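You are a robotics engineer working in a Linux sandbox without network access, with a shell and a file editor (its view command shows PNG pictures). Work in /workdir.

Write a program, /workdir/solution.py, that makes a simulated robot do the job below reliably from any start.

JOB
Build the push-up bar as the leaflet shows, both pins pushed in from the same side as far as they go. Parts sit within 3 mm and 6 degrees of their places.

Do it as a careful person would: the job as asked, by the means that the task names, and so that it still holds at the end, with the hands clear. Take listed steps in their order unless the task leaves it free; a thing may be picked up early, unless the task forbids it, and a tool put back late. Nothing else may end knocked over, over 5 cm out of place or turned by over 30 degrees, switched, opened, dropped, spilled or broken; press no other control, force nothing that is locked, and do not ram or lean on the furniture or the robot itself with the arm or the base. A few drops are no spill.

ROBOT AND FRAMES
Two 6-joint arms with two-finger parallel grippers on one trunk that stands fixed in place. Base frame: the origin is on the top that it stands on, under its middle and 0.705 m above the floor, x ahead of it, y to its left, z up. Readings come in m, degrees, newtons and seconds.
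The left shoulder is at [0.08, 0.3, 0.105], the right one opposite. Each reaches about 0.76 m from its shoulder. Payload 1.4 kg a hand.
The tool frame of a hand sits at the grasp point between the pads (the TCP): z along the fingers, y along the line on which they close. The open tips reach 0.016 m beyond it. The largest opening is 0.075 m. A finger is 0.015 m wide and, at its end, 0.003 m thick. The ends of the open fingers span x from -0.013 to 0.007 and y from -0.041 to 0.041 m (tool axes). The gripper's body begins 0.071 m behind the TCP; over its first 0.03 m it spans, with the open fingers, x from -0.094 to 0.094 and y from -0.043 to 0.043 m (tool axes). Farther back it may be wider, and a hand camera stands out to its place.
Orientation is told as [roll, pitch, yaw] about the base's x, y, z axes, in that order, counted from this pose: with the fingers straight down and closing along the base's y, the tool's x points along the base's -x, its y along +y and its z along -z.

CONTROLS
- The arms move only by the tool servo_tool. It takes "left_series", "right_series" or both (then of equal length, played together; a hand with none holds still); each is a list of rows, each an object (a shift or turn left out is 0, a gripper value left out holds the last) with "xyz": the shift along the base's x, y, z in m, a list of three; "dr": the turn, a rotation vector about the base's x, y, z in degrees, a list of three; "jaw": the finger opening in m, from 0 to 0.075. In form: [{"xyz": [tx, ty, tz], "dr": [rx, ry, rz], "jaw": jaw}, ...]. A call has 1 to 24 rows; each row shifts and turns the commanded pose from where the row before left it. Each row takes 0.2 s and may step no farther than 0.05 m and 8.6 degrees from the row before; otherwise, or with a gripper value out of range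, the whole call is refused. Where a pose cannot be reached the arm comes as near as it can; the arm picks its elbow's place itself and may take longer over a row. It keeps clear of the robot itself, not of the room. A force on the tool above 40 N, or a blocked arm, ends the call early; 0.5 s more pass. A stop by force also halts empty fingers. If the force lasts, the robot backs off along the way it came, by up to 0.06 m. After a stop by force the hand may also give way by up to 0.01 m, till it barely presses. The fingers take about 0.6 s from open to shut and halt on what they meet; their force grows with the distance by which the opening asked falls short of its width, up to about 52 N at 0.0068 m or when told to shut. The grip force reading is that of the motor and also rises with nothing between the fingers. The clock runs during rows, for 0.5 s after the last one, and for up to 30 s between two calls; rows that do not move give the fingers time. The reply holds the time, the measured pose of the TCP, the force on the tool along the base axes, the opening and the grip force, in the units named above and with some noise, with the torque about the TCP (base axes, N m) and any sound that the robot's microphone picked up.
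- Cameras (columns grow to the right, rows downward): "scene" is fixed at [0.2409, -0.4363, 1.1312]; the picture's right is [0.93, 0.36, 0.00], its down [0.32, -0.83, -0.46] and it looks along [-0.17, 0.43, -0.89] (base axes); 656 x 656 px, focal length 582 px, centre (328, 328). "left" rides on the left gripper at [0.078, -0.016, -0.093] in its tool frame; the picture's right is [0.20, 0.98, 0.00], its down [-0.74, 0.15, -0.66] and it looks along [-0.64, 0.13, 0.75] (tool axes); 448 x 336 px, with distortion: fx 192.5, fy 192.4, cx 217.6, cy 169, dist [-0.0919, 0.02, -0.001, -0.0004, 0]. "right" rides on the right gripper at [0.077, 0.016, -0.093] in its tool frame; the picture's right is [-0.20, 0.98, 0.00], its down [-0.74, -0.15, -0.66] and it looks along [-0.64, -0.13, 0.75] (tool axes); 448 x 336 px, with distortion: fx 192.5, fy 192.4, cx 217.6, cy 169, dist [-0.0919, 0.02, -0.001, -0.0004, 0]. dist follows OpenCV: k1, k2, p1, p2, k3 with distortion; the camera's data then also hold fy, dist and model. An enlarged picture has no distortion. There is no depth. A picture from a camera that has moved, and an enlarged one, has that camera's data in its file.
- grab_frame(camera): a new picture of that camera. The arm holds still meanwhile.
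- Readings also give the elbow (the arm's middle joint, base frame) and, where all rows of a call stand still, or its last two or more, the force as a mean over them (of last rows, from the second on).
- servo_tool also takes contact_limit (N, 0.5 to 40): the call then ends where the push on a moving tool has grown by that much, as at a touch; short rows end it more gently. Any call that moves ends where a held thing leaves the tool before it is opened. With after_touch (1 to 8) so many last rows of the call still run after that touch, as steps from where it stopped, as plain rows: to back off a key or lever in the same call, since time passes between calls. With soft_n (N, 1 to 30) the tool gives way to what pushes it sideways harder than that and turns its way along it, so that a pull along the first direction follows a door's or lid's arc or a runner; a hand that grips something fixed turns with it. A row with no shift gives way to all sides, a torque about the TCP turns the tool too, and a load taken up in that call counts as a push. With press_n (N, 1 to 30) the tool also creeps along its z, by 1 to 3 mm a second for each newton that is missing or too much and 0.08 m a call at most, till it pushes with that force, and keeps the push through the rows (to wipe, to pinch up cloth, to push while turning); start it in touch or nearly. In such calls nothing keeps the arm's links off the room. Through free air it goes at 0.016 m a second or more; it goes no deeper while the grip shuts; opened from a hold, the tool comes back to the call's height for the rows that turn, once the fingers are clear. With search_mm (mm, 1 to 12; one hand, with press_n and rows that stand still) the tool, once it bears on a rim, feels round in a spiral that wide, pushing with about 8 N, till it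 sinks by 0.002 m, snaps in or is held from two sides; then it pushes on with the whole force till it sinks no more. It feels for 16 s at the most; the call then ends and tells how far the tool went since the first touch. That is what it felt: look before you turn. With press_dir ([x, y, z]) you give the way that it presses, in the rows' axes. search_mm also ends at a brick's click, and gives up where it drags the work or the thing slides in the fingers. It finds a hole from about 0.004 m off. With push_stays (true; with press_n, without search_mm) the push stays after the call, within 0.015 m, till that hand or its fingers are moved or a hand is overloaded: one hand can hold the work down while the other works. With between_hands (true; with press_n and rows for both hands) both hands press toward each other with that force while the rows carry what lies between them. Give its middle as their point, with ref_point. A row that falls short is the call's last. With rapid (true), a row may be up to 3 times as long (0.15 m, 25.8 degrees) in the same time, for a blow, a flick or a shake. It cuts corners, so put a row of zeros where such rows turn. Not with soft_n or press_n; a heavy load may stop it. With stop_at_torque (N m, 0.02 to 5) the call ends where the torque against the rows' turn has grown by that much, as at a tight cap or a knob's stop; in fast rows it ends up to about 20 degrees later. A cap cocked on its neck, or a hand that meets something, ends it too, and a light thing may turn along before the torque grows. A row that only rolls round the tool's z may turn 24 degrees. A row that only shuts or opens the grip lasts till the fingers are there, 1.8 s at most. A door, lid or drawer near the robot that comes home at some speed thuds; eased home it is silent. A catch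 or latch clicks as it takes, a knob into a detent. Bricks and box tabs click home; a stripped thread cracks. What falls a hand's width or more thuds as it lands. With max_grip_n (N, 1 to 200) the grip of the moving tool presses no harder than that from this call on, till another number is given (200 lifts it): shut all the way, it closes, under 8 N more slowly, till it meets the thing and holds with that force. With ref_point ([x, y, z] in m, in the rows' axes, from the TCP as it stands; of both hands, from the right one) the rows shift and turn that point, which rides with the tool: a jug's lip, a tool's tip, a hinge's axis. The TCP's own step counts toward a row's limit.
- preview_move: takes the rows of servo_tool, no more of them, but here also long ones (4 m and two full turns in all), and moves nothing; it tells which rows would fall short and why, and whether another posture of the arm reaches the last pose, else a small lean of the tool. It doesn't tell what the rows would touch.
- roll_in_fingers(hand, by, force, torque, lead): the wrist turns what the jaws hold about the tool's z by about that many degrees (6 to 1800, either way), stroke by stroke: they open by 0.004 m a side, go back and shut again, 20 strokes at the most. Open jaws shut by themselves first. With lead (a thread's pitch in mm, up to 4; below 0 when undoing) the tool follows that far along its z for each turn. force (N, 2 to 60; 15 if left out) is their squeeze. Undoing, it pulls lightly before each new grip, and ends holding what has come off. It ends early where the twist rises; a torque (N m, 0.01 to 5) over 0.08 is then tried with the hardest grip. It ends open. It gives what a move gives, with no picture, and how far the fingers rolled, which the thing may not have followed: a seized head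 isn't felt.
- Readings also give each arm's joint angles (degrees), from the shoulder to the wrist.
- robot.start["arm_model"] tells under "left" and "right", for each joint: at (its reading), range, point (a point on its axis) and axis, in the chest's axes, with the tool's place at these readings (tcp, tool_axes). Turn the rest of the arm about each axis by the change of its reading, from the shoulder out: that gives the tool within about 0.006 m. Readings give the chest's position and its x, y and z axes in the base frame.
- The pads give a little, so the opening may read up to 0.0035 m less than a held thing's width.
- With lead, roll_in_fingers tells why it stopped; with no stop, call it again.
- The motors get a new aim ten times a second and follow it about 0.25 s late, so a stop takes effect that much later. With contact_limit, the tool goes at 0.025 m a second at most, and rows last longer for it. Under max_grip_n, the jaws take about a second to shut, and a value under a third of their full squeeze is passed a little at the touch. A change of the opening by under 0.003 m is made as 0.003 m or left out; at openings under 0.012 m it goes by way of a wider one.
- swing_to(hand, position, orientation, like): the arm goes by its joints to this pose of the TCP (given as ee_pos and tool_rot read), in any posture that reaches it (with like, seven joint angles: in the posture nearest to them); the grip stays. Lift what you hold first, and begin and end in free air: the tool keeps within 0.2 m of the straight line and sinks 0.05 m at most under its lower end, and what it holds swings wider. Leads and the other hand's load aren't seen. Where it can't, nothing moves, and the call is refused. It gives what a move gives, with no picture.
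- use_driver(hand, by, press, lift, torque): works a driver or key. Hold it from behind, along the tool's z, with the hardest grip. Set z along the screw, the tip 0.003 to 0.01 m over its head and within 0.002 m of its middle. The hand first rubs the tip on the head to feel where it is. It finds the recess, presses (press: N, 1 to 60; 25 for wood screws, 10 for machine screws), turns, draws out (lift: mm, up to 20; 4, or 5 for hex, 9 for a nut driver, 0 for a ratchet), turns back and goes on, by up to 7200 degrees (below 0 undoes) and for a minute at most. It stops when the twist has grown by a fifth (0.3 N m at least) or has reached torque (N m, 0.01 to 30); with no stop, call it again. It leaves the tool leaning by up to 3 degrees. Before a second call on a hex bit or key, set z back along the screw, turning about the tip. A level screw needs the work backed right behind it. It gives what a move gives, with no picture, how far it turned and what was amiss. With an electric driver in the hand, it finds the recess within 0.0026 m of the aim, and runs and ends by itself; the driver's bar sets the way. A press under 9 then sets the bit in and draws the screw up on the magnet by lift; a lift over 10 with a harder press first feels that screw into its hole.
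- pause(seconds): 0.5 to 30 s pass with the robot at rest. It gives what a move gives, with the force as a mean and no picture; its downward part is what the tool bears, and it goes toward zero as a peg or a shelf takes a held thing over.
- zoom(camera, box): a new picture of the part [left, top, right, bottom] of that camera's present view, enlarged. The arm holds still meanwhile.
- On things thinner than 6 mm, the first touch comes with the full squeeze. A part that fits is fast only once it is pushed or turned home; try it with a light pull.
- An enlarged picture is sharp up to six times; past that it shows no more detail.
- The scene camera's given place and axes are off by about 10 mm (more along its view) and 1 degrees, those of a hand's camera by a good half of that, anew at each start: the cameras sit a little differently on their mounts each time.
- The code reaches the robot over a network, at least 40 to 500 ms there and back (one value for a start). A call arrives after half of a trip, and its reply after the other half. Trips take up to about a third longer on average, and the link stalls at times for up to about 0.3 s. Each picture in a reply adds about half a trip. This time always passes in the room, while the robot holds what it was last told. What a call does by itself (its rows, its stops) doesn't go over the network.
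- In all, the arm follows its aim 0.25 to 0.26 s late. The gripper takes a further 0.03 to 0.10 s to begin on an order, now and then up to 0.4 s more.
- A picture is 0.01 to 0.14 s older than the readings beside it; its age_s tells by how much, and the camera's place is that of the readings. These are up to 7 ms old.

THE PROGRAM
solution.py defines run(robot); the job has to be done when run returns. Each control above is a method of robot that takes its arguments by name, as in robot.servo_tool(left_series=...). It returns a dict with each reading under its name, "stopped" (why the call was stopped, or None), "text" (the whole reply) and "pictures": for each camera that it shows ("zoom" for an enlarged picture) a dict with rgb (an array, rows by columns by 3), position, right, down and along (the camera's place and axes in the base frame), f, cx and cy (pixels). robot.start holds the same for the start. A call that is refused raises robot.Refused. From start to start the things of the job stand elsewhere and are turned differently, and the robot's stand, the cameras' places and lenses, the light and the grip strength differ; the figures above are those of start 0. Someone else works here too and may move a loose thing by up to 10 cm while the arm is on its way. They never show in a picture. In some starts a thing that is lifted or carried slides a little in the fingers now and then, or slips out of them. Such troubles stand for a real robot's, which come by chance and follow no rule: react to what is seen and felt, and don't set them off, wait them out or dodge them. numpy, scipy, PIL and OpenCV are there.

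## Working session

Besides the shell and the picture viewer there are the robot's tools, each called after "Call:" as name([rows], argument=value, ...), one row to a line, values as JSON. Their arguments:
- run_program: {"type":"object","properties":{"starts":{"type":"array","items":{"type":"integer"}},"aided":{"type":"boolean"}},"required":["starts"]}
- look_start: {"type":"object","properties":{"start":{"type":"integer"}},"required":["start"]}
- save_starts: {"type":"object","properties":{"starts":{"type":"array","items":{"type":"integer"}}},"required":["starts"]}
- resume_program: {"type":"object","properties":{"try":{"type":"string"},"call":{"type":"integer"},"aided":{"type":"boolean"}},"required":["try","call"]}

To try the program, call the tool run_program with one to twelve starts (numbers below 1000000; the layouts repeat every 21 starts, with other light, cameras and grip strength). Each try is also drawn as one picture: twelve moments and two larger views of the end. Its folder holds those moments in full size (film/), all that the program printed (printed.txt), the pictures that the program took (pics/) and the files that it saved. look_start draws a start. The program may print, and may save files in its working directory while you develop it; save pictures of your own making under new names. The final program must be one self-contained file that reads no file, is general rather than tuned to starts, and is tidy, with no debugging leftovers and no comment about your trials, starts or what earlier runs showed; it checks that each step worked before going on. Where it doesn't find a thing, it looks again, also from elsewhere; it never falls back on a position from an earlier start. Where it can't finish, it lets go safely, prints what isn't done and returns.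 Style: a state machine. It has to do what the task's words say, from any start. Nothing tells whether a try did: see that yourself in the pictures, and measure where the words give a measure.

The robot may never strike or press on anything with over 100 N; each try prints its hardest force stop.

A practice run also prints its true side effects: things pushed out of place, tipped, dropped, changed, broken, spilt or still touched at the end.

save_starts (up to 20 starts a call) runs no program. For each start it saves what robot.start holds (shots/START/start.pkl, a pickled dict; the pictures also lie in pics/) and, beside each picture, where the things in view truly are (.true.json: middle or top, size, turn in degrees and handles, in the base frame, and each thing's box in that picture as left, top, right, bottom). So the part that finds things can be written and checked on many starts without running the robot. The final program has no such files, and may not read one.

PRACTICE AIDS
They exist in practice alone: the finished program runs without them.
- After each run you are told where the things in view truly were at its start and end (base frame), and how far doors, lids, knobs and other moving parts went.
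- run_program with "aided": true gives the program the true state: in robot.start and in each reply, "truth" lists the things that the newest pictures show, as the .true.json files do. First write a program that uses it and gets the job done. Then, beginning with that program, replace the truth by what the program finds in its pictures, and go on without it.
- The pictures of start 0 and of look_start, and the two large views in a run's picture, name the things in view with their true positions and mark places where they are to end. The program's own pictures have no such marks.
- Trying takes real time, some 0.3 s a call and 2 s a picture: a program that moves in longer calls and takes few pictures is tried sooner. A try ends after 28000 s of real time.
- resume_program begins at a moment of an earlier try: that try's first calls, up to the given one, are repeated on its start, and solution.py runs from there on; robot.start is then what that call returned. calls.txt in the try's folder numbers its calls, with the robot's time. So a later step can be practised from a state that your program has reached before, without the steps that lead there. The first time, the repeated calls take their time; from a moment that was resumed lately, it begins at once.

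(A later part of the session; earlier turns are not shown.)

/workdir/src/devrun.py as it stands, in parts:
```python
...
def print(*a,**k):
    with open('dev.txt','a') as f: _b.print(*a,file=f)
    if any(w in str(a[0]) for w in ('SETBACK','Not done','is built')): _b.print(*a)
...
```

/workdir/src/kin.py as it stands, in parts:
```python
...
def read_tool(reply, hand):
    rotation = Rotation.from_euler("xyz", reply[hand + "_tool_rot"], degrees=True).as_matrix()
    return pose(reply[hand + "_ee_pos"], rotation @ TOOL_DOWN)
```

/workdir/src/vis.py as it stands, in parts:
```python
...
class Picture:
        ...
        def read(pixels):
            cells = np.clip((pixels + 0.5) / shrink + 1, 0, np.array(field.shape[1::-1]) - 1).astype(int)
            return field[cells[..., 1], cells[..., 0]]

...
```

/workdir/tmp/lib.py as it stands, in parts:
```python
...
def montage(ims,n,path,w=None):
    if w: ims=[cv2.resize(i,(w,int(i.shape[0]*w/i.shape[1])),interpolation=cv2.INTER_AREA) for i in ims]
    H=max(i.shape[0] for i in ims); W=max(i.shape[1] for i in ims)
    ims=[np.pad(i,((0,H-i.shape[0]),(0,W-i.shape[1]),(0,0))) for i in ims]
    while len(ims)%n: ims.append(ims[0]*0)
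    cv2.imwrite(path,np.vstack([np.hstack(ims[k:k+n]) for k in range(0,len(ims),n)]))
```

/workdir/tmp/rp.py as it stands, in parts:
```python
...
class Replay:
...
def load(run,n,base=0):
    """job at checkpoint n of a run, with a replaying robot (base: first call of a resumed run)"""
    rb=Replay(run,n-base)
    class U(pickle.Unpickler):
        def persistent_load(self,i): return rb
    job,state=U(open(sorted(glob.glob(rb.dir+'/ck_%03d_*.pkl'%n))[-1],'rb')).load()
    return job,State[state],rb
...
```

```bash
cd /workdir; cat tmp/a2.py; grep -h -E 'short' runs/024_*/dev.txt | wc -l; python tmp/sum.py 024 | cut -c1-200 | grep -E 'gri>|upr>|^0'
```

```text
exec(open('/workdir/tmp/rp.py').read())
run,a,b=sys.argv[1],int(sys.argv[2]),int(sys.argv[3]); hand=sys.argv[4] if len(sys.argv)>4 else 'left'
log=pickle.load(open('runs/%s/log.pkl'%run,'rb'))
cmd=read_tool(log[0][2],hand); q0=None
for i,(n,kw,r) in enumerate(log[:b+1]):
    if n=='servo_tool' and hand+'_series' in kw and 'refused' not in r:
        for row in kw[hand+'_series']: cmd=pose(cmd[:3,3]+row['xyz'],rot(np.radians(row['dr']))@cmd[:3,:3])
        if r['stopped']: cmd=read_tool(r,hand)
        rd=read_tool(r,hand); q=inverse(hand,rd)
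        if i>=a: print(i,len(kw[hand+'_series']),'dq',q-q0,'lag',inverse(hand,cmd)-q,'dxyz',((rd-r0)[:3,3]*1000).round(1),'F',r[hand+'_wrist_force'])
        q0,r0=q,rd
print(q)
302
024_start15: S
  l upr>fir E 17/1.9 20/0.6 9/0.5 P 1.0 =0.7
  l upr>sec E 20/0.8 9/0.1 P 0.2 =0.3
  l gri>gri E 44/2.1 42/1.9 45/0.9 34/0.8 P 21.1 8.4 0.5 =0.4
024_start16: S
  l upr>fir E 18/0.7 7/1.0 P 0.8 =0.8
  l upr>sec E 21/1.5 20/1.4 23/1.3 9/0.9 P -0.0 =0.2
  l gri>gri E 42/2.6 47/1.0 32/1.6 P 19.4 4.8 0.5 =0.3
024_start19: S
  l upr>fir E 19/1.1 9/0.4 P 0.7 =0.6
  l upr>sec E 22/0.7 17/2.5 21/1.0 9/0.5 P 0.6 =0.6
  l gri>gri !!#103 the left arm was stopped: stopped in row 8 (left hand): the held thin S {#115 grip bar scene -> (523.3 230.3 29.9)(0.1 0.0 1.0) 0.89 2s}
  l gri>gri E 43/2.1 46/0.7 32/0.7 P 18.8 5.6 0.2 =0.5
024_start21: S
  l upr>fir E 20/1.7 17/4.6 18/1.3 4/0.4 P 0.9 !!#58 the left arm cannot reach there S
  l upr>sec E 21/0.7 8/0.5 P 0.6 =0.7
  l gri>gri !!#113 the left arm was stopped: stopped in row 12 (left hand): the held thi S {#129 grip bar scene -> (378.7 23.8 18.4)(-0.3 -0.6 0.7) 0.69 14s}
  r gri>gri (miss#137 grip) !!#137 not seen as expected: grip bar S
  r gri>gri (miss#152 tool,grip) !!#152 not seen as expected: tool, grip bar S
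  r gri>gri (miss#170 grip) !!#170 not seen as expected: grip bar S
  r gri>spo (miss#189 grip) !!#189 not seen as expected: grip bar S
  r gri>spo (miss#207 grip) !!#207 not seen as expected: grip bar S
  r gri>spo L (miss#238 tool,grip) !!#238 not seen as expected: tool, grip bar S
  l gri>gri E (miss#267 hold) !!#267 not seen as expected: hold
024_start23: S
  l upr>fir E 20/3.1 21/0.6 8/0.3 P 0.8 =0.6
  l upr>sec E 16/3.7 21/1.7 20/0.5 9/0.2 P 0.6 =0.3
  l gri>gri E 44/3.3 45/0.9 32/0.9 P 26.4 18.3 3.3 0.3 =0.8
024_start26: S
  l upr>fir E 22/1.3 17/3.9 17/0.8 6/0.7 P 0.9 !!#56 the left arm cannot reach there S
  l upr>sec E 19/2.8 21/0.3 8/0.4 P 0.6 =0.5
  l gri>gri E 41/1.8 43/1.5 46/1.1 33/1.9 P 22.2 12.1 0.1 =0.2
024_start27: S
  l upr>fir E 20/1.0 9/0.4 P 1.3 =1.0
  l upr>sec E 20/0.9 8/0.5 P 0.8 =0.6
  l gri>gri E 44/2.7 47/1.1 31/0.8 P 18.1 2.2 2.5 2.8 2.9 2.7 =1.1
024_start39: S
  l upr>fir E 17/3.3 19/0.5 6/0.1 P 0.7 =0.5
  l upr>sec E 21/1.3 22/1.0 7/1.6 P 2.3 =0.5
  l gri>gri !!#88 the left arm was stopped: stopped in row 7 (left hand): the held thing S {#101 grip bar scene -> (465.5 157.7 16.4)(-0.0 0.0 1.0) 0.91 4s}
  l gri>spo L =-0.2
  l gri>gri E 45/2.4 42/1.3 43/1.0 30/0.8 P 25.4 15.3 -0.1 =0.6
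```

```bash
cd /workdir; python tmp/a2.py 025_start0 84 128 left | cut -c1-200; echo; python tmp/a2.py 025_start13 176 212 right | cut -c1-200
```

```text
84 5 dq [  1.64   1.62   1.24  -3.45  -0.89 -12.88] lag [ 0.75  0.74  0.74 -1.64 -1.59 -0.64] dxyz [ -4.1 -14.2 -13.1] F [1.1, 1.0, 2.6]
87 6 dq [ 0.07  0.4   3.99 -6.45 -0.51  1.33] lag [ 0.4   0.75  1.15 -2.19 -1.69  1.16] dxyz [ -1.2  -3.7 -15.3] F [0.5, 1.2, 2.3]
90 6 dq [ 0.4  -0.93 -1.87  2.65  0.1   0.87] lag [ 0.52 -2.15 -1.31  0.45 -1.2   1.04] dxyz [-3.5  0.8 13.2] F [1.3, 0.3, -4.2]
91 6 dq [-0.34  0.94  2.22 -3.88 -0.03 -0.05] lag [-0.25  0.73  1.08 -2.27 -1.07  0.77] dxyz [  3.6  -2.9 -13.3] F [-0.9, 0.0, 1.8]
94 6 dq [-0.22 -0.56 -3.14  4.58 -0.09 -0.03] lag [-0.38 -2.56 -0.65 -0.38 -0.99  0.75] dxyz [ 0.9  1.8 15.1] F [-1.0, -1.2, -4.6]
95 7 dq [ 0.06  0.47  3.1  -4.66  0.1  -0.03] lag [-0.23  0.73  1.47 -2.62  0.74  0.75] dxyz [  0.5  -2.1 -14.1] F [-0.5, 0.5, 1.5]
98 5 dq [ 0.05  0.14  1.94 -3.77 -0.08  0.14] lag [-0.23  1.47  1.66 -1.69  0.33  0.58] dxyz [ 0.5 -3.5 -5.8] F [-0.2, 1.2, 5.2]
101 6 dq [-0.19 -1.14 -4.28  7.31 -0.21 -0.06] lag [-0.31 -2.04 -1.08  0.18  0.46  0.64] dxyz [-0.8  5.3 21.3] F [-1.3, -0.3, -4.5]
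102 7 dq [ 0.4   1.14  2.76 -4.    0.07  0.07] lag [ 0.37  0.74  1.02 -2.05  0.95  0.57] dxyz [ -2.5  -1.6 -17.9] F [0.8, 0.9, 1.6]
105 5 dq [ 0.04  0.18  1.22 -2.8  -0.13  0.14] lag [ 0.34  1.3   1.75 -1.92  1.35  0.43] dxyz [ 0.5 -3.5 -3.5] F [-0.7, 1.0, 5.1]
108 6 dq [-0.07 -1.43 -3.7   6.37  0.25 -0.05] lag [ 0.41 -2.01 -1.51  0.78  0.91  0.48] dxyz [-0.3  4.6 21. ] F [0.1, -0.5, -5.2]
109 7 dq [ 0.05  0.92  2.63 -3.64 -0.08 -0.03] lag [ 0.34  1.01  0.76 -1.75  0.44  0.5 ] dxyz [ -0.4  -0.7 -16. ] F [0.7, 0.2, 2.4]
112 5 dq [ 0.05  0.46  1.02 -2.58  0.09  0.28] lag [ 0.28  1.5   1.53 -1.82  0.94  0.22] dxyz [ 0.9 -3.6 -5. ] F [1.3, 1.5, 5.8]
115 6 dq [-0.34 -1.26 -3.85  6.4   0.35 -0.12] lag [-0.17 -2.   -1.68  1.07  0.64 -0.81] dxyz [ 2.2  4.3 20.5] F [-0.6, -1.6, -4.5]
116 4 dq [ 0.32  0.27 -2.43  3.69 -0.26 -2.05] lag [ 0.61  1.04 -1.55  0.71 -1.5  -0.67] dxyz [-2.6  0.8  6.8] F [-3.0, 6.4, -3.2]
117 8 dq [ 0.02 -0.19  1.31 -2.35  0.03  1.7 ] lag [ 0.42 -2.2   1.   -1.95 -1.08  1.1 ] dxyz [-0.3 -1.5 -2.6] F [4.0, -6.2, 0.9]
120 7 dq [-0.3   0.59  4.12 -5.1  -0.14 -0.02] lag [-0.23  0.97  0.82 -2.03 -1.65  0.76] dxyz [  1.7   1.  -20. ] F [-0.8, 0.3, 1.6]
123 5 dq [-0.    0.57  0.95 -2.63 -0.35  0.15] lag [-0.41  1.49  1.67 -2.24 -0.74  0.59] dxyz [ 0.4 -4.  -4.7] F [-0.5, 0.3, 4.4]
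126 6 dq [-0.17 -1.29 -4.11  6.5   0.36 -0.07] lag [-0.23 -1.98 -1.55  0.9   0.77  0.65] dxyz [ 1.1  3.4 22.1] F [-0.5, -0.2, -4.2]
127 7 dq [ 0.39  1.2   2.58 -3.67 -0.08 -0.08] lag [ 0.37  0.75  1.19 -2.09  0.36  0.73] dxyz [ -2.8  -1.4 -17.6] F [1.4, 0.4, 1.9]
[ 71.38  15.11 104.1   25.13  45.76 -44.27]

178 7 dq [-1.14 -2.64  5.78 -3.84 -2.21 -0.81] lag [ 9.94  5.62 -0.75 -2.45  9.91 17.13] dxyz [ -3.6  -6.5 -15.1] F [0.2, 5.9, 1.6]
181 6 dq [-0.74  1.38 -5.06  4.61 -0.57 -0.35] lag [ 9.72  7.28 -2.69 -0.34  9.37 16.98] dxyz [ 1.6 -0.9 16.4] F [-4.1, -3.9, -6.5]
182 7 dq [-0.08 -0.89  4.26 -4.05 -0.16  0.03] lag [10.23  5.43 -0.56 -2.55 10.37 17.5 ] dxyz [  0.3   1.  -15. ] F [1.0, 5.4, 2.4]
185 6 dq [ 0.55 -0.63  3.14 -2.35  0.68  0.34] lag [10.87  6.45 -0.9  -2.78 11.83 18.73] dxyz [ -1.6  -1.9 -11.1] F [3.9, 4.6, 4.5]
188 6 dq [ 1.03 -0.61  2.74 -2.65  1.36  0.03] lag [10.68  6.83 -0.9  -2.95 11.53 19.11] dxyz [-0.4  0.4 -9.2] F [3.5, 3.8, 4.1]
191 8 dq [ -0.87   2.68 -11.35   9.41  -1.55  -0.06] lag [ 9.53  7.46 -3.05  0.09  9.45 18.05] dxyz [ 1.2  4.4 38.4] F [-3.8, -4.6, -5.9]
192 11 dq [ 0.66 -5.74  5.48 -5.14  0.22 -0.61] lag [10.53  7.82 -0.56 -2.41 12.48 17.58] dxyz [-3.  -2.4 -0.6] F [0.0, -0.5, 1.2]
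193 4 dq [-0.7  -0.3  -0.5   0.01 -0.21 -0.07] lag [10.81  5.1  -1.71 -1.94 13.73 18.15] dxyz [2.7 0.  3.5] F [-0.6, 0.9, -3.3]
194 19 dq [-28.91  18.86  -0.7   -6.4   -9.08  17.1 ] lag [ 8.83  6.38 -1.5   0.49  6.94 16.83] dxyz [101.9 -27.  -78.9] F [-0.2, 0.3, 0.8]
202 19 dq [ 29.23 -18.86   1.28   6.7    9.3  -17.02] lag [11.02  7.76 -0.4  -0.59 12.17 17.82] dxyz [-103.9   24.4   76.1] F [-0.1, -0.2, 1.0]
205 7 dq [-0.9  -0.5   4.77 -4.64 -0.67 -0.47] lag [10.79  5.43 -0.09 -3.14 11.49 17.92] dxyz [  3.    1.1 -18.9] F [0.9, 6.3, 1.9]
208 6 dq [ 0.46 -0.76  3.45 -2.7   0.55  0.54] lag [11.53  6.5  -0.46 -3.3  13.53 19.26] dxyz [ -1.6  -1.6 -12.3] F [2.0, 4.0, 5.4]
211 6 dq [ 0.6  -0.29  2.87 -2.87  1.    0.09] lag [11.35  7.42 -0.92 -3.17 13.02 19.31] dxyz [  0.5   0.5 -11.2] F [3.8, 4.3, 6.2]
[ 66.47 -10.66 112.41  62.39  94.81  -5.74]
```

```bash
cd /workdir; awk '/#8[0-9] /{p=1} /#15[0-9] /{p=0} p' runs/025_start0/dev.txt | cut -c1-220 | head -70; python - <<'E'
import pickle
log=pickle.load(open('/workdir/runs/025_start0/log.pkl','rb'))
for i in (97,100,104,107,111,114):
    r=log[i][2]
    print(i,[(o['name'],[round(1000*x,1) for x in o['centre']],{k:v for k,v in o.items() if k in('turn','yaw','tilt','axes')}) for o in r.get('truth',[]) if 'upr' in o['name'] or 'sole' in o['name']])
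print(log[97][2]['truth'][0])
E
```

```text
CARRY #82 t=164
   #86 [l s97/84 u87/104] [s s77/288 u91/159] dL(2.5 -1.1 -1.2 0.1 0.2 -0.2) dhold(-1.0 0.1 -0.6 0.5 0.5 0.6) dsock(1.6 0.1 0.8 0.1 0.3 0.1) 1s
      short 36.5 aside 6.2 turned 1.9 (5.5 2.7) w49.6
ENTER #86 t=171
   #89 [l s97/87 u83/103] [s s77/275 u93/169] 3s
      short 22.0 aside 2.7 turned 0.5 (2.7 0.4) w49.6
   #93 [l s96/88 u83/103] [s s84/256 u93/173] dL(-1.2 -1.8 1.4 0.1 0.0 0.1) 1s
      short 22.0 aside 1.7 turned 0.3 (-1.6 0.5) w49.6
   #97 [l s97/85 u83/104] [s s82/256 u91/167] ERRupr(0.3 -0.2 1.7) 1s
      short 22.9 aside 1.4 turned 0.3 (-1.1 -0.7) w49.6
   #100 [l s96/92 u76/105] [s s81/256 u93/174] 2s
      short 17.8 aside 6.7 turned 2.0 (-4.1 -5.2) w49.6
   #104 [l s97/88 u81/104] [s s80/256 u93/166] dL(0.9 1.4 -0.9 -0.1 0.0 -0.1) ERRupr(-0.1 0.3 1.7) 1s
      short 20.9 aside 1.1 turned 0.4 (-1.0 0.3) w49.6
   #107 [l s95/89 u79/103] [s s80/256 u93/177] 2s
      short 17.7 aside 5.6 turned 1.4 (-3.9 -3.9) w49.6
   #111 [l s96/87 u81/103] [s s78/256 u92/169] 2s
      short 22.1 aside 1.0 turned 0.3 (-0.7 0.7) w49.6
   #114 [l s96/89 u82/103] [s s83/256 u93/173] 1s
      short 17.6 aside 5.1 turned 1.2 (-3.6 -3.7) w49.6
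  SETBACK #115 Setback the first upright does not go in
RECOVER #115 t=215
CARRY #116 t=216
   #119 [l s94/91 u89/103] [s s81/269 u92/162] 1s
      short 41.0 aside 0.6 turned 0.5 (-0.4 0.4) w49.6
ENTER #119 t=218
   #122 [l s96/89 u81/103] [s s80/257 u94/170] dL(-1.4 -1.5 0.6 0.1 0.0 0.2) ERRupr(0.6 0.5 1.7) 2s
      short 21.8 aside 1.0 turned 0.2 (-0.1 1.0) w49.6
   #125 [l s94/89 u75/104] [s s82/256 u94/174] 2s
      short 17.7 aside 4.7 turned 1.3 (-3.7 -2.9) w49.6
   #129 [l s98/86 u82/105] [s s80/256 u94/164] dL(1.2 1.2 -1.0 -0.1 0.0 -0.1) 1s
      short 21.5 aside 0.8 turned 0.1 (-0.5 -0.5) w49.6
   #132 [l s98/90 u78/103] [s s81/256 u93/176] 2s
      short 17.7 aside 6.3 turned 1.5 (-4.4 -4.4) w49.6
   #136 [l s96/87 u80/104] [s s78/256 u94/169] 2s
      short 21.3 aside 1.3 turned 0.2 (-0.7 1.1) w49.6
   #139 [l s96/87 u82/103] [s s81/256 u92/173] 2s
      short 17.6 aside 4.8 turned 1.2 (-3.7 -3.2) w49.6
  SETBACK #140 Setback the first upright does not go in
RECOVER #140 t=251
SURVEY #141 t=252
   confirm#145 sole True (1.8 0.1 0.0 -0.4 0.1 -0.0)
   confirm#146 tray True (-2.3 -0.1 -0.0 -0.1 -0.1 -0.4)
   [('sole', '(178.2 -57.3 24.0)', 47.8), ('tray', '(410.6 211.5 0.1)', 32.8)] [False, False, False, False, False]  ERRsol(0.2 0.7 1.5) ERRupr(0.6 2.5 -0.2) ERRupr(0.4 1.5 -1.1) ERRgri(0.3 1.3 0.1) ERRpin(0.4 1.4 0.1)
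97 [('bar sole', [178.0, -58.0, 12.0], {'yaw': 48.0, 'tilt': 0}), ('bar upright', [106.0, -137.0, 87.0], {'yaw': -132.0, 'tilt': 0}), ('bar upright', [351.0, 238.0, 63.0], {'yaw': 33.0, 'tilt': 0})]
100 [('bar sole', [178.0, -58.0, 12.0], {'yaw': 48.0, 'tilt': 0}), ('bar upright', [107.0, -141.0, 82.0], {'yaw': -132.0, 'tilt': 2}), ('bar upright', [351.0, 238.0, 63.0], {'yaw': 33.0, 'tilt': 0})]
104 [('bar sole', [178.0, -58.0, 12.0], {'yaw': 48.0, 'tilt': 0}), ('bar upright', [106.0, -137.0, 85.0], {'yaw': -132.0, 'tilt': 0}), ('bar upright', [351.0, 238.0, 63.0], {'yaw': 33.0, 'tilt': 0})]
107 [('bar sole', [178.0, -58.0, 12.0], {'yaw': 48.0, 'tilt': 0}), ('bar upright', [107.0, -141.0, 82.0], {'yaw': -132.0, 'tilt': 1}), ('bar upright', [351.0, 238.0, 63.0], {'yaw': 33.0, 'tilt': 0})]
111 [('bar sole', [178.0, -58.0, 12.0], {'yaw': 48.0, 'tilt': 0}), ('bar upright', [105.0, -136.0, 87.0], {'yaw': -132.0, 'tilt': 0}), ('bar upright', [351.0, 238.0, 63.0], {'yaw': 33.0, 'tilt': 0})]
114 [('bar sole', [178.0, -58.0, 12.0], {'yaw': 48.0, 'tilt': 0}), ('bar upright', [107.0, -140.0, 82.0], {'yaw': -132.0, 'tilt': 1}), ('bar upright', [351.0, 238.0, 63.0], {'yaw': 33.0, 'tilt': 0})]
{'name': 'bar sole', 'centre': [0.178, -0.058, 0.012], 'size': [0.27, 0.1, 0.024], 'yaw': 48.0, 'tilt': 0, 'foot_top_z': [0.0, 0.024]}
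```

```bash
cd /workdir; python - <<'E'
s=open('tmp/a2.py').read()
s=s.replace("    if n=='servo_tool'","    if n=='swing_to' and kw['hand']==hand and 'refused' not in r: cmd=read_tool({hand+'_ee_pos':kw['position'],hand+'_tool_rot':kw['orientation']},hand)\n    if n=='servo_tool'")
s=s.replace("if r['stopped']: cmd","if r['stopped'] or 'out of reach' in r['text']: cmd")
open('tmp/a2.py','w').write(s)
E
python tmp/a2.py 025_start13 176 212 right | cut -c1-200;  python tmp/a2.py 025_start13 262 292 left | cut -c1-200; python tmp/a2.py 025_start6 180 195 right | cut -c1-200; grep -n "out of reach" runs/025_start1[03]/calls.txt | cut -c1-600 | head; python - <<'E'
import pickle
for run,i in (('025_start13',38),('025_start10',128)):
    log=pickle.load(open('/workdir/runs/%s/log.pkl'%run,'rb'))
    print(log[i][0],log[i][2]['text'][:900])
E
```

```text
178 7 dq [-1.14 -2.64  5.78 -3.84 -2.21 -0.81] lag [-0.52 -1.46  0.66 -0.97 -1.24 -0.82] dxyz [ -3.6  -6.5 -15.1] F [0.2, 5.9, 1.6]
181 6 dq [-0.74  1.38 -5.06  4.61 -0.57 -0.35] lag [-0.46  0.76 -1.54  1.1  -1.23 -0.71] dxyz [ 1.6 -0.9 16.4] F [-4.1, -3.9, -6.5]
182 7 dq [-0.08 -0.89  4.26 -4.05 -0.16  0.03] lag [-0.23 -1.55  0.82 -1.1  -0.74 -0.44] dxyz [  0.3   1.  -15. ] F [1.0, 5.4, 2.4]
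185 6 dq [ 0.55 -0.63  3.14 -2.35  0.68  0.34] lag [ 0.62 -1.29  1.09 -1.83  0.87  0.77] dxyz [ -1.6  -1.9 -11.1] F [3.9, 4.6, 4.5]
188 6 dq [ 1.03 -0.61  2.74 -2.65  1.36  0.03] lag [ 0.48 -1.36  1.41 -2.12  0.53  1.11] dxyz [-0.4  0.4 -9.2] F [3.5, 3.8, 4.1]
191 8 dq [ -0.87   2.68 -11.35   9.41  -1.55  -0.06] lag [-0.48  0.73 -1.63  1.16 -1.1   0.48] dxyz [ 1.2  4.4 38.4] F [-3.8, -4.6, -5.9]
192 11 dq [ 0.66 -5.74  5.48 -5.14  0.22 -0.61] lag [-0.01  0.72  0.61 -1.07  0.84 -0.54] dxyz [-3.  -2.4 -0.6] F [0.0, -0.5, 1.2]
193 4 dq [-0.7  -0.3  -0.5   0.01 -0.21 -0.07] lag [-0.23 -1.6  -1.11 -0.65  1.19 -0.3 ] dxyz [2.7 0.  3.5] F [-0.6, 0.9, -3.3]
194 19 dq [-28.91  18.86  -0.7   -6.4   -9.08  17.1 ] lag [-0.44  0.53  0.91 -0.89 -1.38  0.63] dxyz [101.9 -27.  -78.9] F [-0.2, 0.3, 0.8]
202 19 dq [ 29.23 -18.86   1.28   6.7    9.3  -17.02] lag [ 0.3   0.69  0.6   0.85  0.87 -0.54] dxyz [-103.9   24.4   76.1] F [-0.1, -0.2, 1.0]
205 7 dq [-0.9  -0.5   4.77 -4.64 -0.67 -0.47] lag [-0.33 -1.64  0.94 -1.34 -0.81 -0.48] dxyz [  3.    1.1 -18.9] F [0.9, 6.3, 1.9]
208 6 dq [ 0.46 -0.76  3.45 -2.7   0.55  0.54] lag [ 0.63 -1.45  1.23 -2.07  1.4   0.8 ] dxyz [ -1.6  -1.6 -12.3] F [2.0, 4.0, 5.4]
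211 6 dq [ 0.6  -0.29  2.87 -2.87  1.    0.09] lag [ 0.58 -0.95  1.15 -2.01  0.98  0.91] dxyz [  0.5   0.5 -11.2] F [3.8, 4.3, 6.2]
[ 66.47 -10.66 112.41  62.39  94.81  -5.74]
264 7 dq [-0.29 -0.36  5.41 -4.58  0.14  0.73] lag [-0.16 -2.17  0.86 -1.5   0.85  0.67] dxyz [  2.   -0.4 -21.3] F [1.1, -8.0, 2.5]
267 6 dq [-0.1   0.56 -5.65  4.33  0.1  -0.01] lag [-0.    0.68 -1.03  0.15  1.1   0.42] dxyz [ 1.1 -0.5 21.3] F [-1.8, 8.1, -6.8]
268 7 dq [ 0.08 -0.53  5.55 -4.71  0.47  0.12] lag [-0.09 -2.53  1.25 -1.69  0.71  0.29] dxyz [  1.   -0.9 -20.7] F [2.5, -7.9, 3.0]
271 5 dq [-0.02 -1.46  3.7  -2.93  0.14 -0.05] lag [-0.07 -1.68  1.37 -2.09  0.34  0.34] dxyz [ 0.1  2.  -7.2] F [2.1, -9.0, 4.2]
274 6 dq [ 0.02 -1.16  1.84 -1.96 -0.23 -0.  ] lag [-0.09 -0.42  2.37 -2.69 -1.31  0.34] dxyz [-0.6 -0.9 -0.8] F [0.3, -5.8, 8.3]
277 6 dq [-0.06 -0.05  2.42 -2.35 -0.23 -0.83] lag [-0.43  0.92  1.49 -1.95 -1.85 -0.14] dxyz [  0.5  -1.  -10.3] F [-0.4, -3.5, 5.3]
280 8 dq [ -0.14   2.73 -13.43  11.84  -1.1   -0.22] lag [-0.22  1.16 -1.73  0.74 -0.68  0.08] dxyz [-2.3  0.5 41.4] F [-1.8, 8.7, -7.1]
281 11 dq [ -1.75  -8.63  12.69 -11.59  -4.11  -0.97] lag [-0.34  0.76  0.99 -1.97 -0.82 -0.75] dxyz [-0.4  2.1 -1.7] F [-0.6, -1.5, 1.7]
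284 7 dq [-0.04 -1.4   6.63 -6.19  0.04 -0.39] lag [-0.44 -2.04  1.   -2.06 -0.56 -0.61] dxyz [  1.   -1.1 -20.5] F [1.6, -7.2, 2.6]
287 6 dq [-0.19  0.69 -4.83  4.17 -0.22  0.02] lag [-0.41  0.77 -1.34 -0.02 -0.89 -0.42] dxyz [ 0.7 -0.2 17.4] F [-2.7, 6.6, -6.1]
288 7 dq [-0.01 -0.66  4.61 -4.36  0.04 -0.01] lag [-0.21 -1.94  0.87 -1.85 -0.56 -0.39] dxyz [  0.5  -1.1 -16.2] F [1.6, -6.8, 2.6]
291 6 dq [-0.04 -0.12  2.98 -2.59  0.33 -0.03] lag [-0.18 -2.29  1.4  -2.48  0.82 -0.36] dxyz [  1.    0.9 -12.7] F [1.8, -5.9, 2.0]
[ 73.75  10.19  90.07  56.54  83.7  -33.49]
182 7 dq [-0.46 -1.36  5.33 -4.93 -0.61 -0.74] lag [-0.47 -1.75  0.84 -1.56 -1.4  -0.64] dxyz [  1.3   0.1 -16.4] F [0.9, 5.8, 2.8]
185 6 dq [-0.33  0.46 -4.22  3.76 -0.48 -0.12] lag [-0.39  0.75 -1.61  0.74 -1.24 -0.27] dxyz [ 0.2 -0.8 16.2] F [-2.0, -5.0, -6.7]
186 7 dq [-0.02 -0.64  4.44 -4.2  -0.34  0.43] lag [-0.21 -1.69  0.66 -1.58 -0.95  0.58] dxyz [ -0.5   2.  -16.1] F [1.5, 6.5, 1.3]
189 5 dq [ 0.06 -0.95  3.27 -2.71 -0.1   0.11] lag [-0.27 -1.06  0.75 -1.95 -0.55  0.31] dxyz [-1.2 -1.2 -9.7] F [0.3, 6.2, 4.5]
192 6 dq [-0.73 -0.85  2.6  -2.73 -1.4  -0.4 ] lag [-0.33 -1.01  1.41 -2.47 -0.66 -0.97] dxyz [ 0.4  0.7 -6.9] F [0.5, 5.0, 5.3]
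195 8 dq [  1.11   3.18 -11.87  10.4    2.24   0.75] lag [ 0.43  0.87 -1.88  1.24  1.32  0.6 ] dxyz [ 0.8  2.1 35.9] F [-1.0, -5.5, -5.7]
[69.43  5.61 85.89 74.63 95.39 26.1 ]
servo_tool clock: 75.2
left_ee_pos: [0.1319, -0.1794, 0.1526]
left_tool_rot: [1.6, -27.9, -108.7]
left_wrist_force: [-0.3, 7.8, 0.1]
left_ft_torque: [0.2, -0.06, 0.02]
left_grip_width: 0.049
left_gripper_force: 50.3
left_joint angles: [79.7, 35.4, 0.0, 53.1, 65.9, 78.3, -26.0]
left_elbow: [0.091, 0.13, 0.3199]
right_ee_pos: [0.3214, -0.197, 0.1126]
right_tool_rot: [-7.6, 20.8, -86.6]
right_wrist_force: [0.2, -0.3, 1.6]
right_ft_torque: [-0.08, -0.12, 0.1]
right_grip_width: 0.0749
right_gripper_force: 0.0
right_joint angles: [0.9, 7.0, 0.0, 106.5, 75.5, 69.7, 84.5]
right_elbow: [0.112, -0.299, 0.367]
right hand out of reach, approached as far as the arm can: row 16 (row 16: the arm would meet the other arm; short by 0.004 m and 1.0 degrees)
right joints allow a turn about the tool's z of: [0.0, -10.0]
chest position: [-0.0001, -0.0002, 0.105]
chest axes: [[1.0, 0.0, 0.0], [0.0, 1.0, 0.0], [0.0, 0.0,
servo_tool clock: 418.4
left_ee_pos: [0.1765, 0.1774, 0.0786]
left_tool_rot: [38.0, 26.9, -134.6]
left_wrist_force: [0.9, 0.6, 3.0]
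left_ft_torque: [0.08, 0.08, 0.07]
left_grip_width: 0.0601
left_gripper_force: 0.2
left_joint angles: [102.0, -31.9, 0.0, 154.1, 55.2, 135.3, -43.1]
left_elbow: [0.0849, 0.4172, 0.329]
left hand out of reach, approached as far as the arm can: row 1 (row 1: the arm would meet the robot's body; short by 0.004 m and 2.0 degrees)
right_ee_pos: [0.209, -0.568, 0.1929]
right_tool_rot: [-1.1, -21.7, -59.7]
right_wrist_force: [0.2, -0.2, 0.2]
right_ft_torque: [0.04, 0.02, 0.01]
right_grip_width: 0.0749
right_gripper_force: 0.1
right_joint angles: [-60.3, -1.2, 0.0, 90.4, 69.1, 90.8, -0.6]
right_elbow: [0.067, -0.3118, 0.3691]
left joints allow a turn about the tool's z of: [0.0, -20.0]
chest position: [-0.0, -0.0, 0.105]
chest axes: [[1.0, 0.0, 0.0], [0.0, 1.0, 0.0], [0.0, 0.0
```

```bash
cd /workdir; ls runs/025_start10/ | head -80 | tr '\n' ' '; ls runs/025_start10/pics | wc -l; awk '/DROP/{p=1} p' runs/025_start10/dev.txt | cut -c1-260 | head -50; cat tmp/d2.py; cat tmp/lib.py
```

```text
calls.txt ck_009_SURVEY.pkl ck_017_FETCH.pkl ck_034_CARRY.pkl ck_056_FETCH.pkl ck_069_CARRY.pkl ck_071_RECOVER.pkl ck_072_SURVEY.pkl ck_122_FETCH.pkl ck_128_RECOVER.pkl ck_130_SURVEY.pkl ck_140_RECOVER.pkl ck_140_SURVEY.pkl ck_148_RECOVER.pkl ck_148_SURVEY.pkl dev.txt film film.png find_011.jpg find_012.jpg find_120.jpg log.pkl look_022.jpg look_025.jpg look_028.jpg look_031.jpg look_038.jpg look_041.jpg look_045.jpg look_048.jpg look_051.jpg look_056.jpg look_060.jpg look_063.jpg look_066.jpg look_105.jpg look_115.jpg look_127.jpg pics printed.txt solution.py 220
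   DROP at (287.7 111.4 65.5)
  SETBACK #71 Setback dropped on purpose
RECOVER #71 t=108
SURVEY #72 t=109
   confirm#78 upright True (-1.1 1.0 -0.5 -0.1 -0.0 0.4)
   find#86 upright scene (298.0 262.0 25.0) -> None 34s
   find#91 upright scene (277.0 184.0 25.0) -> None 35s
   find#96 upright scene (349.0 325.0 25.0) -> None 31s
   find#101 upright scene (288.8 111.9 0.0) -> None 71s
   #105 [l s98/26 t88/184 g92/68 p83/15] [s s92/130 t96/525 g89/170 p97/48 p96/44] dL(0.9 -1.0 -0.4 -0.5 -0.3 -0.1) ERRupr(-1.9 0.2 -0.9) 0s
   find#110 upright left (298.0 262.0 25.0) -> None 33s
   #115 [l s92/98 t88/175 g95/38 p78/15] [s s95/287 t96/321 u94/162 g87/157] dL(-3.2 -0.4 -1.3 -0.2 -0.2 -0.4) ERRupr(-2.0 0.2 -0.9) 0s
   find#120 upright left (288.8 111.9 0.0) -> (290.9 197.8 27.1)(-0.9 -0.4 -0.0) 0.98 37s
   confirm#122 upright True (0.5 -0.8 1.9 -0.2 0.2 -0.6)
   [('sole', '(199.7 26.6 23.8)', 45.0), ('tray', '(473.1 278.1 -0.1)', 47.6)] [True, False, False, False, False]  ERRsol(-0.3 0.6 1.3) ERRupr(1.8 0.1 0.9)
CHOOSE #122 t=373
  plan left upright -> spot z in part (0.8 0.0 -0.6) 36s
FETCH #122 t=373
   #127 [l s99/75 t92/71 u88/186 g92/25] [s s88/233 t96/414 u83/293 g70/102] dL(1.4 0.4 -0.1 -0.3 -0.1 0.1) dupri(0.8 -1.6 1.7 -0.2 -0.1 -0.1) 3s
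  SETBACK #128 Setback the left arm was stopped: out of reach
RECOVER #128 t=418
SURVEY #130 t=421
   confirm#136 upright True (-1.0 0.9 -0.5 -0.2 -0.0 0.5)
   [('sole', '(199.6 26.6 23.8)', 45.0), ('tray', '(473.0 278.2 -0.1)', 47.7)] [True, False, False, False, False]  ERRsol(-0.4 0.6 1.3)
CHOOSE #140 t=430
  SETBACK #140 Setback no way to bring the upright to its place
RECOVER #140 t=430
SURVEY #140 t=430
   confirm#144 upright True (-1.0 0.9 -0.5 -0.2 -0.0 0.5)
   [('sole', '(199.6 26.6 23.8)', 45.0), ('tray', '(473.0 278.2 -0.1)', 47.7)] [True, False, False, False, False]  ERRsol(-0.4 0.6 1.3)
CHOOSE #148 t=430
  SETBACK #148 Setback no way to bring the upright to its place
RECOVER #148 t=430
SURVEY #148 t=430
   confirm#152 upright True (-1.0 0.9 -0.5 -0.2 -0.0 0.5)
   [('sole', '(199.6 26.6 23.8)', 45.0), ('tray', '(473.0 278.2 -0.1)', 47.7)] [True, False, False, False, False]  ERRsol(-0.4 0.6 1.3)
CHOOSE #156 t=430
  SETBACK #156 Setback no way to bring the upright to its place
GIVE_UP #156 t=430
Not done: second upright, grip bar, first pin, second pin (no way to bring the upright to its place).
exec(open('/workdir/tmp/rp.py').read())
def pic(f,cam):
    d=json.load(open(f[:-4]+'.json')); d['rgb']=cv2.imread(f)[:,:,::-1].copy(); return Picture(d,cam)
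def ck(f):
    class U(pickle.Unpickler):
        def persistent_load(self,i): return None
    return U(open(f,'rb')).load()[0]
CASES=[('022_start9',73,91,160,'019_start9',(398,159,47)),('020_start9',38,51,63,'019_start9',None),('020_start9',66,85,98,'019_start9',None),('020_start9',83,105,118,'019_start9',None),
       ('018_start8',29,40,52,'018_start8',None),('018_start8',47,65,77,'018_start8',None),('018_start18',117,143,160,'018_start18',None)]
ims=[]
for ci in map(int,sys.argv[1:]):
    run,n,ov,last,first,tr=CASES[ci]
    j=ck('runs/%s/ck_%03d_SURVEY.pkl'%(run,n)); w=j.world
    for k,nk in zip([w.parts[i].kind for i in (0,2,3)],(upright_kind(),bar_kind(),pin_kind())): k.holders=nk.holders
    for a in w.arms.values(): a.stands_at(forward(a.hand,j.parking(a)))
    j.at_first=pic('runs/%s/pics/012_scene.png'%first,w.eye); over=pic('runs/%s/pics/%03d_scene.png'%(run,ov),w.eye)
    pool=[pic(f,w.eye) for k in range(ov,last) for f in glob.glob('runs/%s/pics/%03d_zoom.png'%(run,k)) if json.load(open(f[:-4]+'.json'))['position'][2]>.6]
    def zoom(points,arm=None):
        assert arm is None
        def sc(p):
            px=p.project(points)[0]; return (((px>0)&(px<p.size)).all(1).mean().round(1),p.f)
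        return max(pool,key=sc)
    w.zoom=zoom
    t=j.part; t0=time.time()
    leads=fresh_places(over,j.at_first,t,w.covers(t)); print(run,n,t.name,'leads',[(l*1000).round() for l in leads],'%.1fs'%(time.time()-t0))
    _g=World.guesses
    def g(self,*a):
        t1=time.time(); o=_g(self,*a); print('   guesses %.0fs'%(time.time()-t1),[((apply(p,t.shape.middle())*1000).round().tolist(),l) for p,l in o]); return o
    w.guesses=lambda *a:g(w,*a)
    j.park=lambda a:1/0
    try:
        c=j.seek(t,over); print('  ->',(apply(t.pose,t.shape.middle())*1000).round(1),t.pose[:3,2],t.lies,support([c],[t],w.blockers()),tr,'%.0fs'%(time.time()-t0))
        ims.append(draw(c,w.things(),w.blockers()))
    except ZeroDivisionError: print('  NOT FOUND by the scene camera','%.0fs'%(time.time()-t0))
    if ci==0:
        t1=time.time(); 
        try:
            for a in w.arms.values(): a.failures=[]
            p=j.plan(t,j.seats[1]); print(p.rating,p.planner.arm.hand,p.target.name,p.grasp.pose[:3,2],p.grasp.width,time.time()-t1)
        except Setback as e: print(e)
if ims: montage(ims,3,'tmp/g%s.jpg'%sys.argv[1],500)
import os,json,pickle,glob,sys,time
os.chdir('/workdir')
exec(''.join(open('src/%s.py'%n).read() for n in 'head kin shapes kinds vis find arm world plan job dev'.split() if os.path.exists('src/%s.py'%n)))
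def montage(ims,n,path,w=None):
    if w: ims=[cv2.resize(i,(w,int(i.shape[0]*w/i.shape[1])),interpolation=cv2.INTER_AREA) for i in ims]
    H=max(i.shape[0] for i in ims); W=max(i.shape[1] for i in ims)
    ims=[np.pad(i,((0,H-i.shape[0]),(0,W-i.shape[1]),(0,0))) for i in ims]
    while len(ims)%n: ims.append(ims[0]*0)
    cv2.imwrite(path,np.vstack([np.hstack(ims[k:k+n]) for k in range(0,len(ims),n)]))
```

```bash
cd /workdir; python - <<'E'
exec(open('/workdir/tmp/rp.py').read())
rb=Replay('runs/025_start10')
ims=[]
for i in range(72,121):
    for (k,c),f in rb.files.items():
        if k==i and i in (74,75,82,83,87,88,106,116,117): print(i,c,f); ims.append(cv2.imread(f))
print([ (o['name'],o['centre'],o.get('yaw'),o.get('tilt')) for o in rb.log[117][2]['truth']])
montage(ims,3,'tmp/m.jpg',520)
E
```

```text
75 scene runs/025_start10/pics/091_scene.png
82 zoom runs/025_start10/pics/098_zoom.png
83 zoom runs/025_start10/pics/099_zoom.png
87 zoom runs/025_start10/pics/105_zoom.png
88 zoom runs/025_start10/pics/106_zoom.png
106 zoom runs/025_start10/pics/130_zoom.png
116 zoom runs/025_start10/pics/142_zoom.png
117 zoom runs/025_start10/pics/143_zoom.png
[('bar sole', [0.2, 0.026, 0.012], 45.0, 0), ('grip bar', [0.514, 0.241, 0.022], 48.0, 0), ('bar upright', [0.126, -0.048, 0.066], -135.0, 0), ('locking pin', [0.46, 0.345, 0.041], 48.0, 180), ('bar upright', [0.25, 0.178, 0.027], 116.0, 90), ('locking pin', [0.504, 0.393, 0.041], 48.0, 180), ('bar tray', [0.474, 0.278, 0.014], 48.0, 0)]
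```

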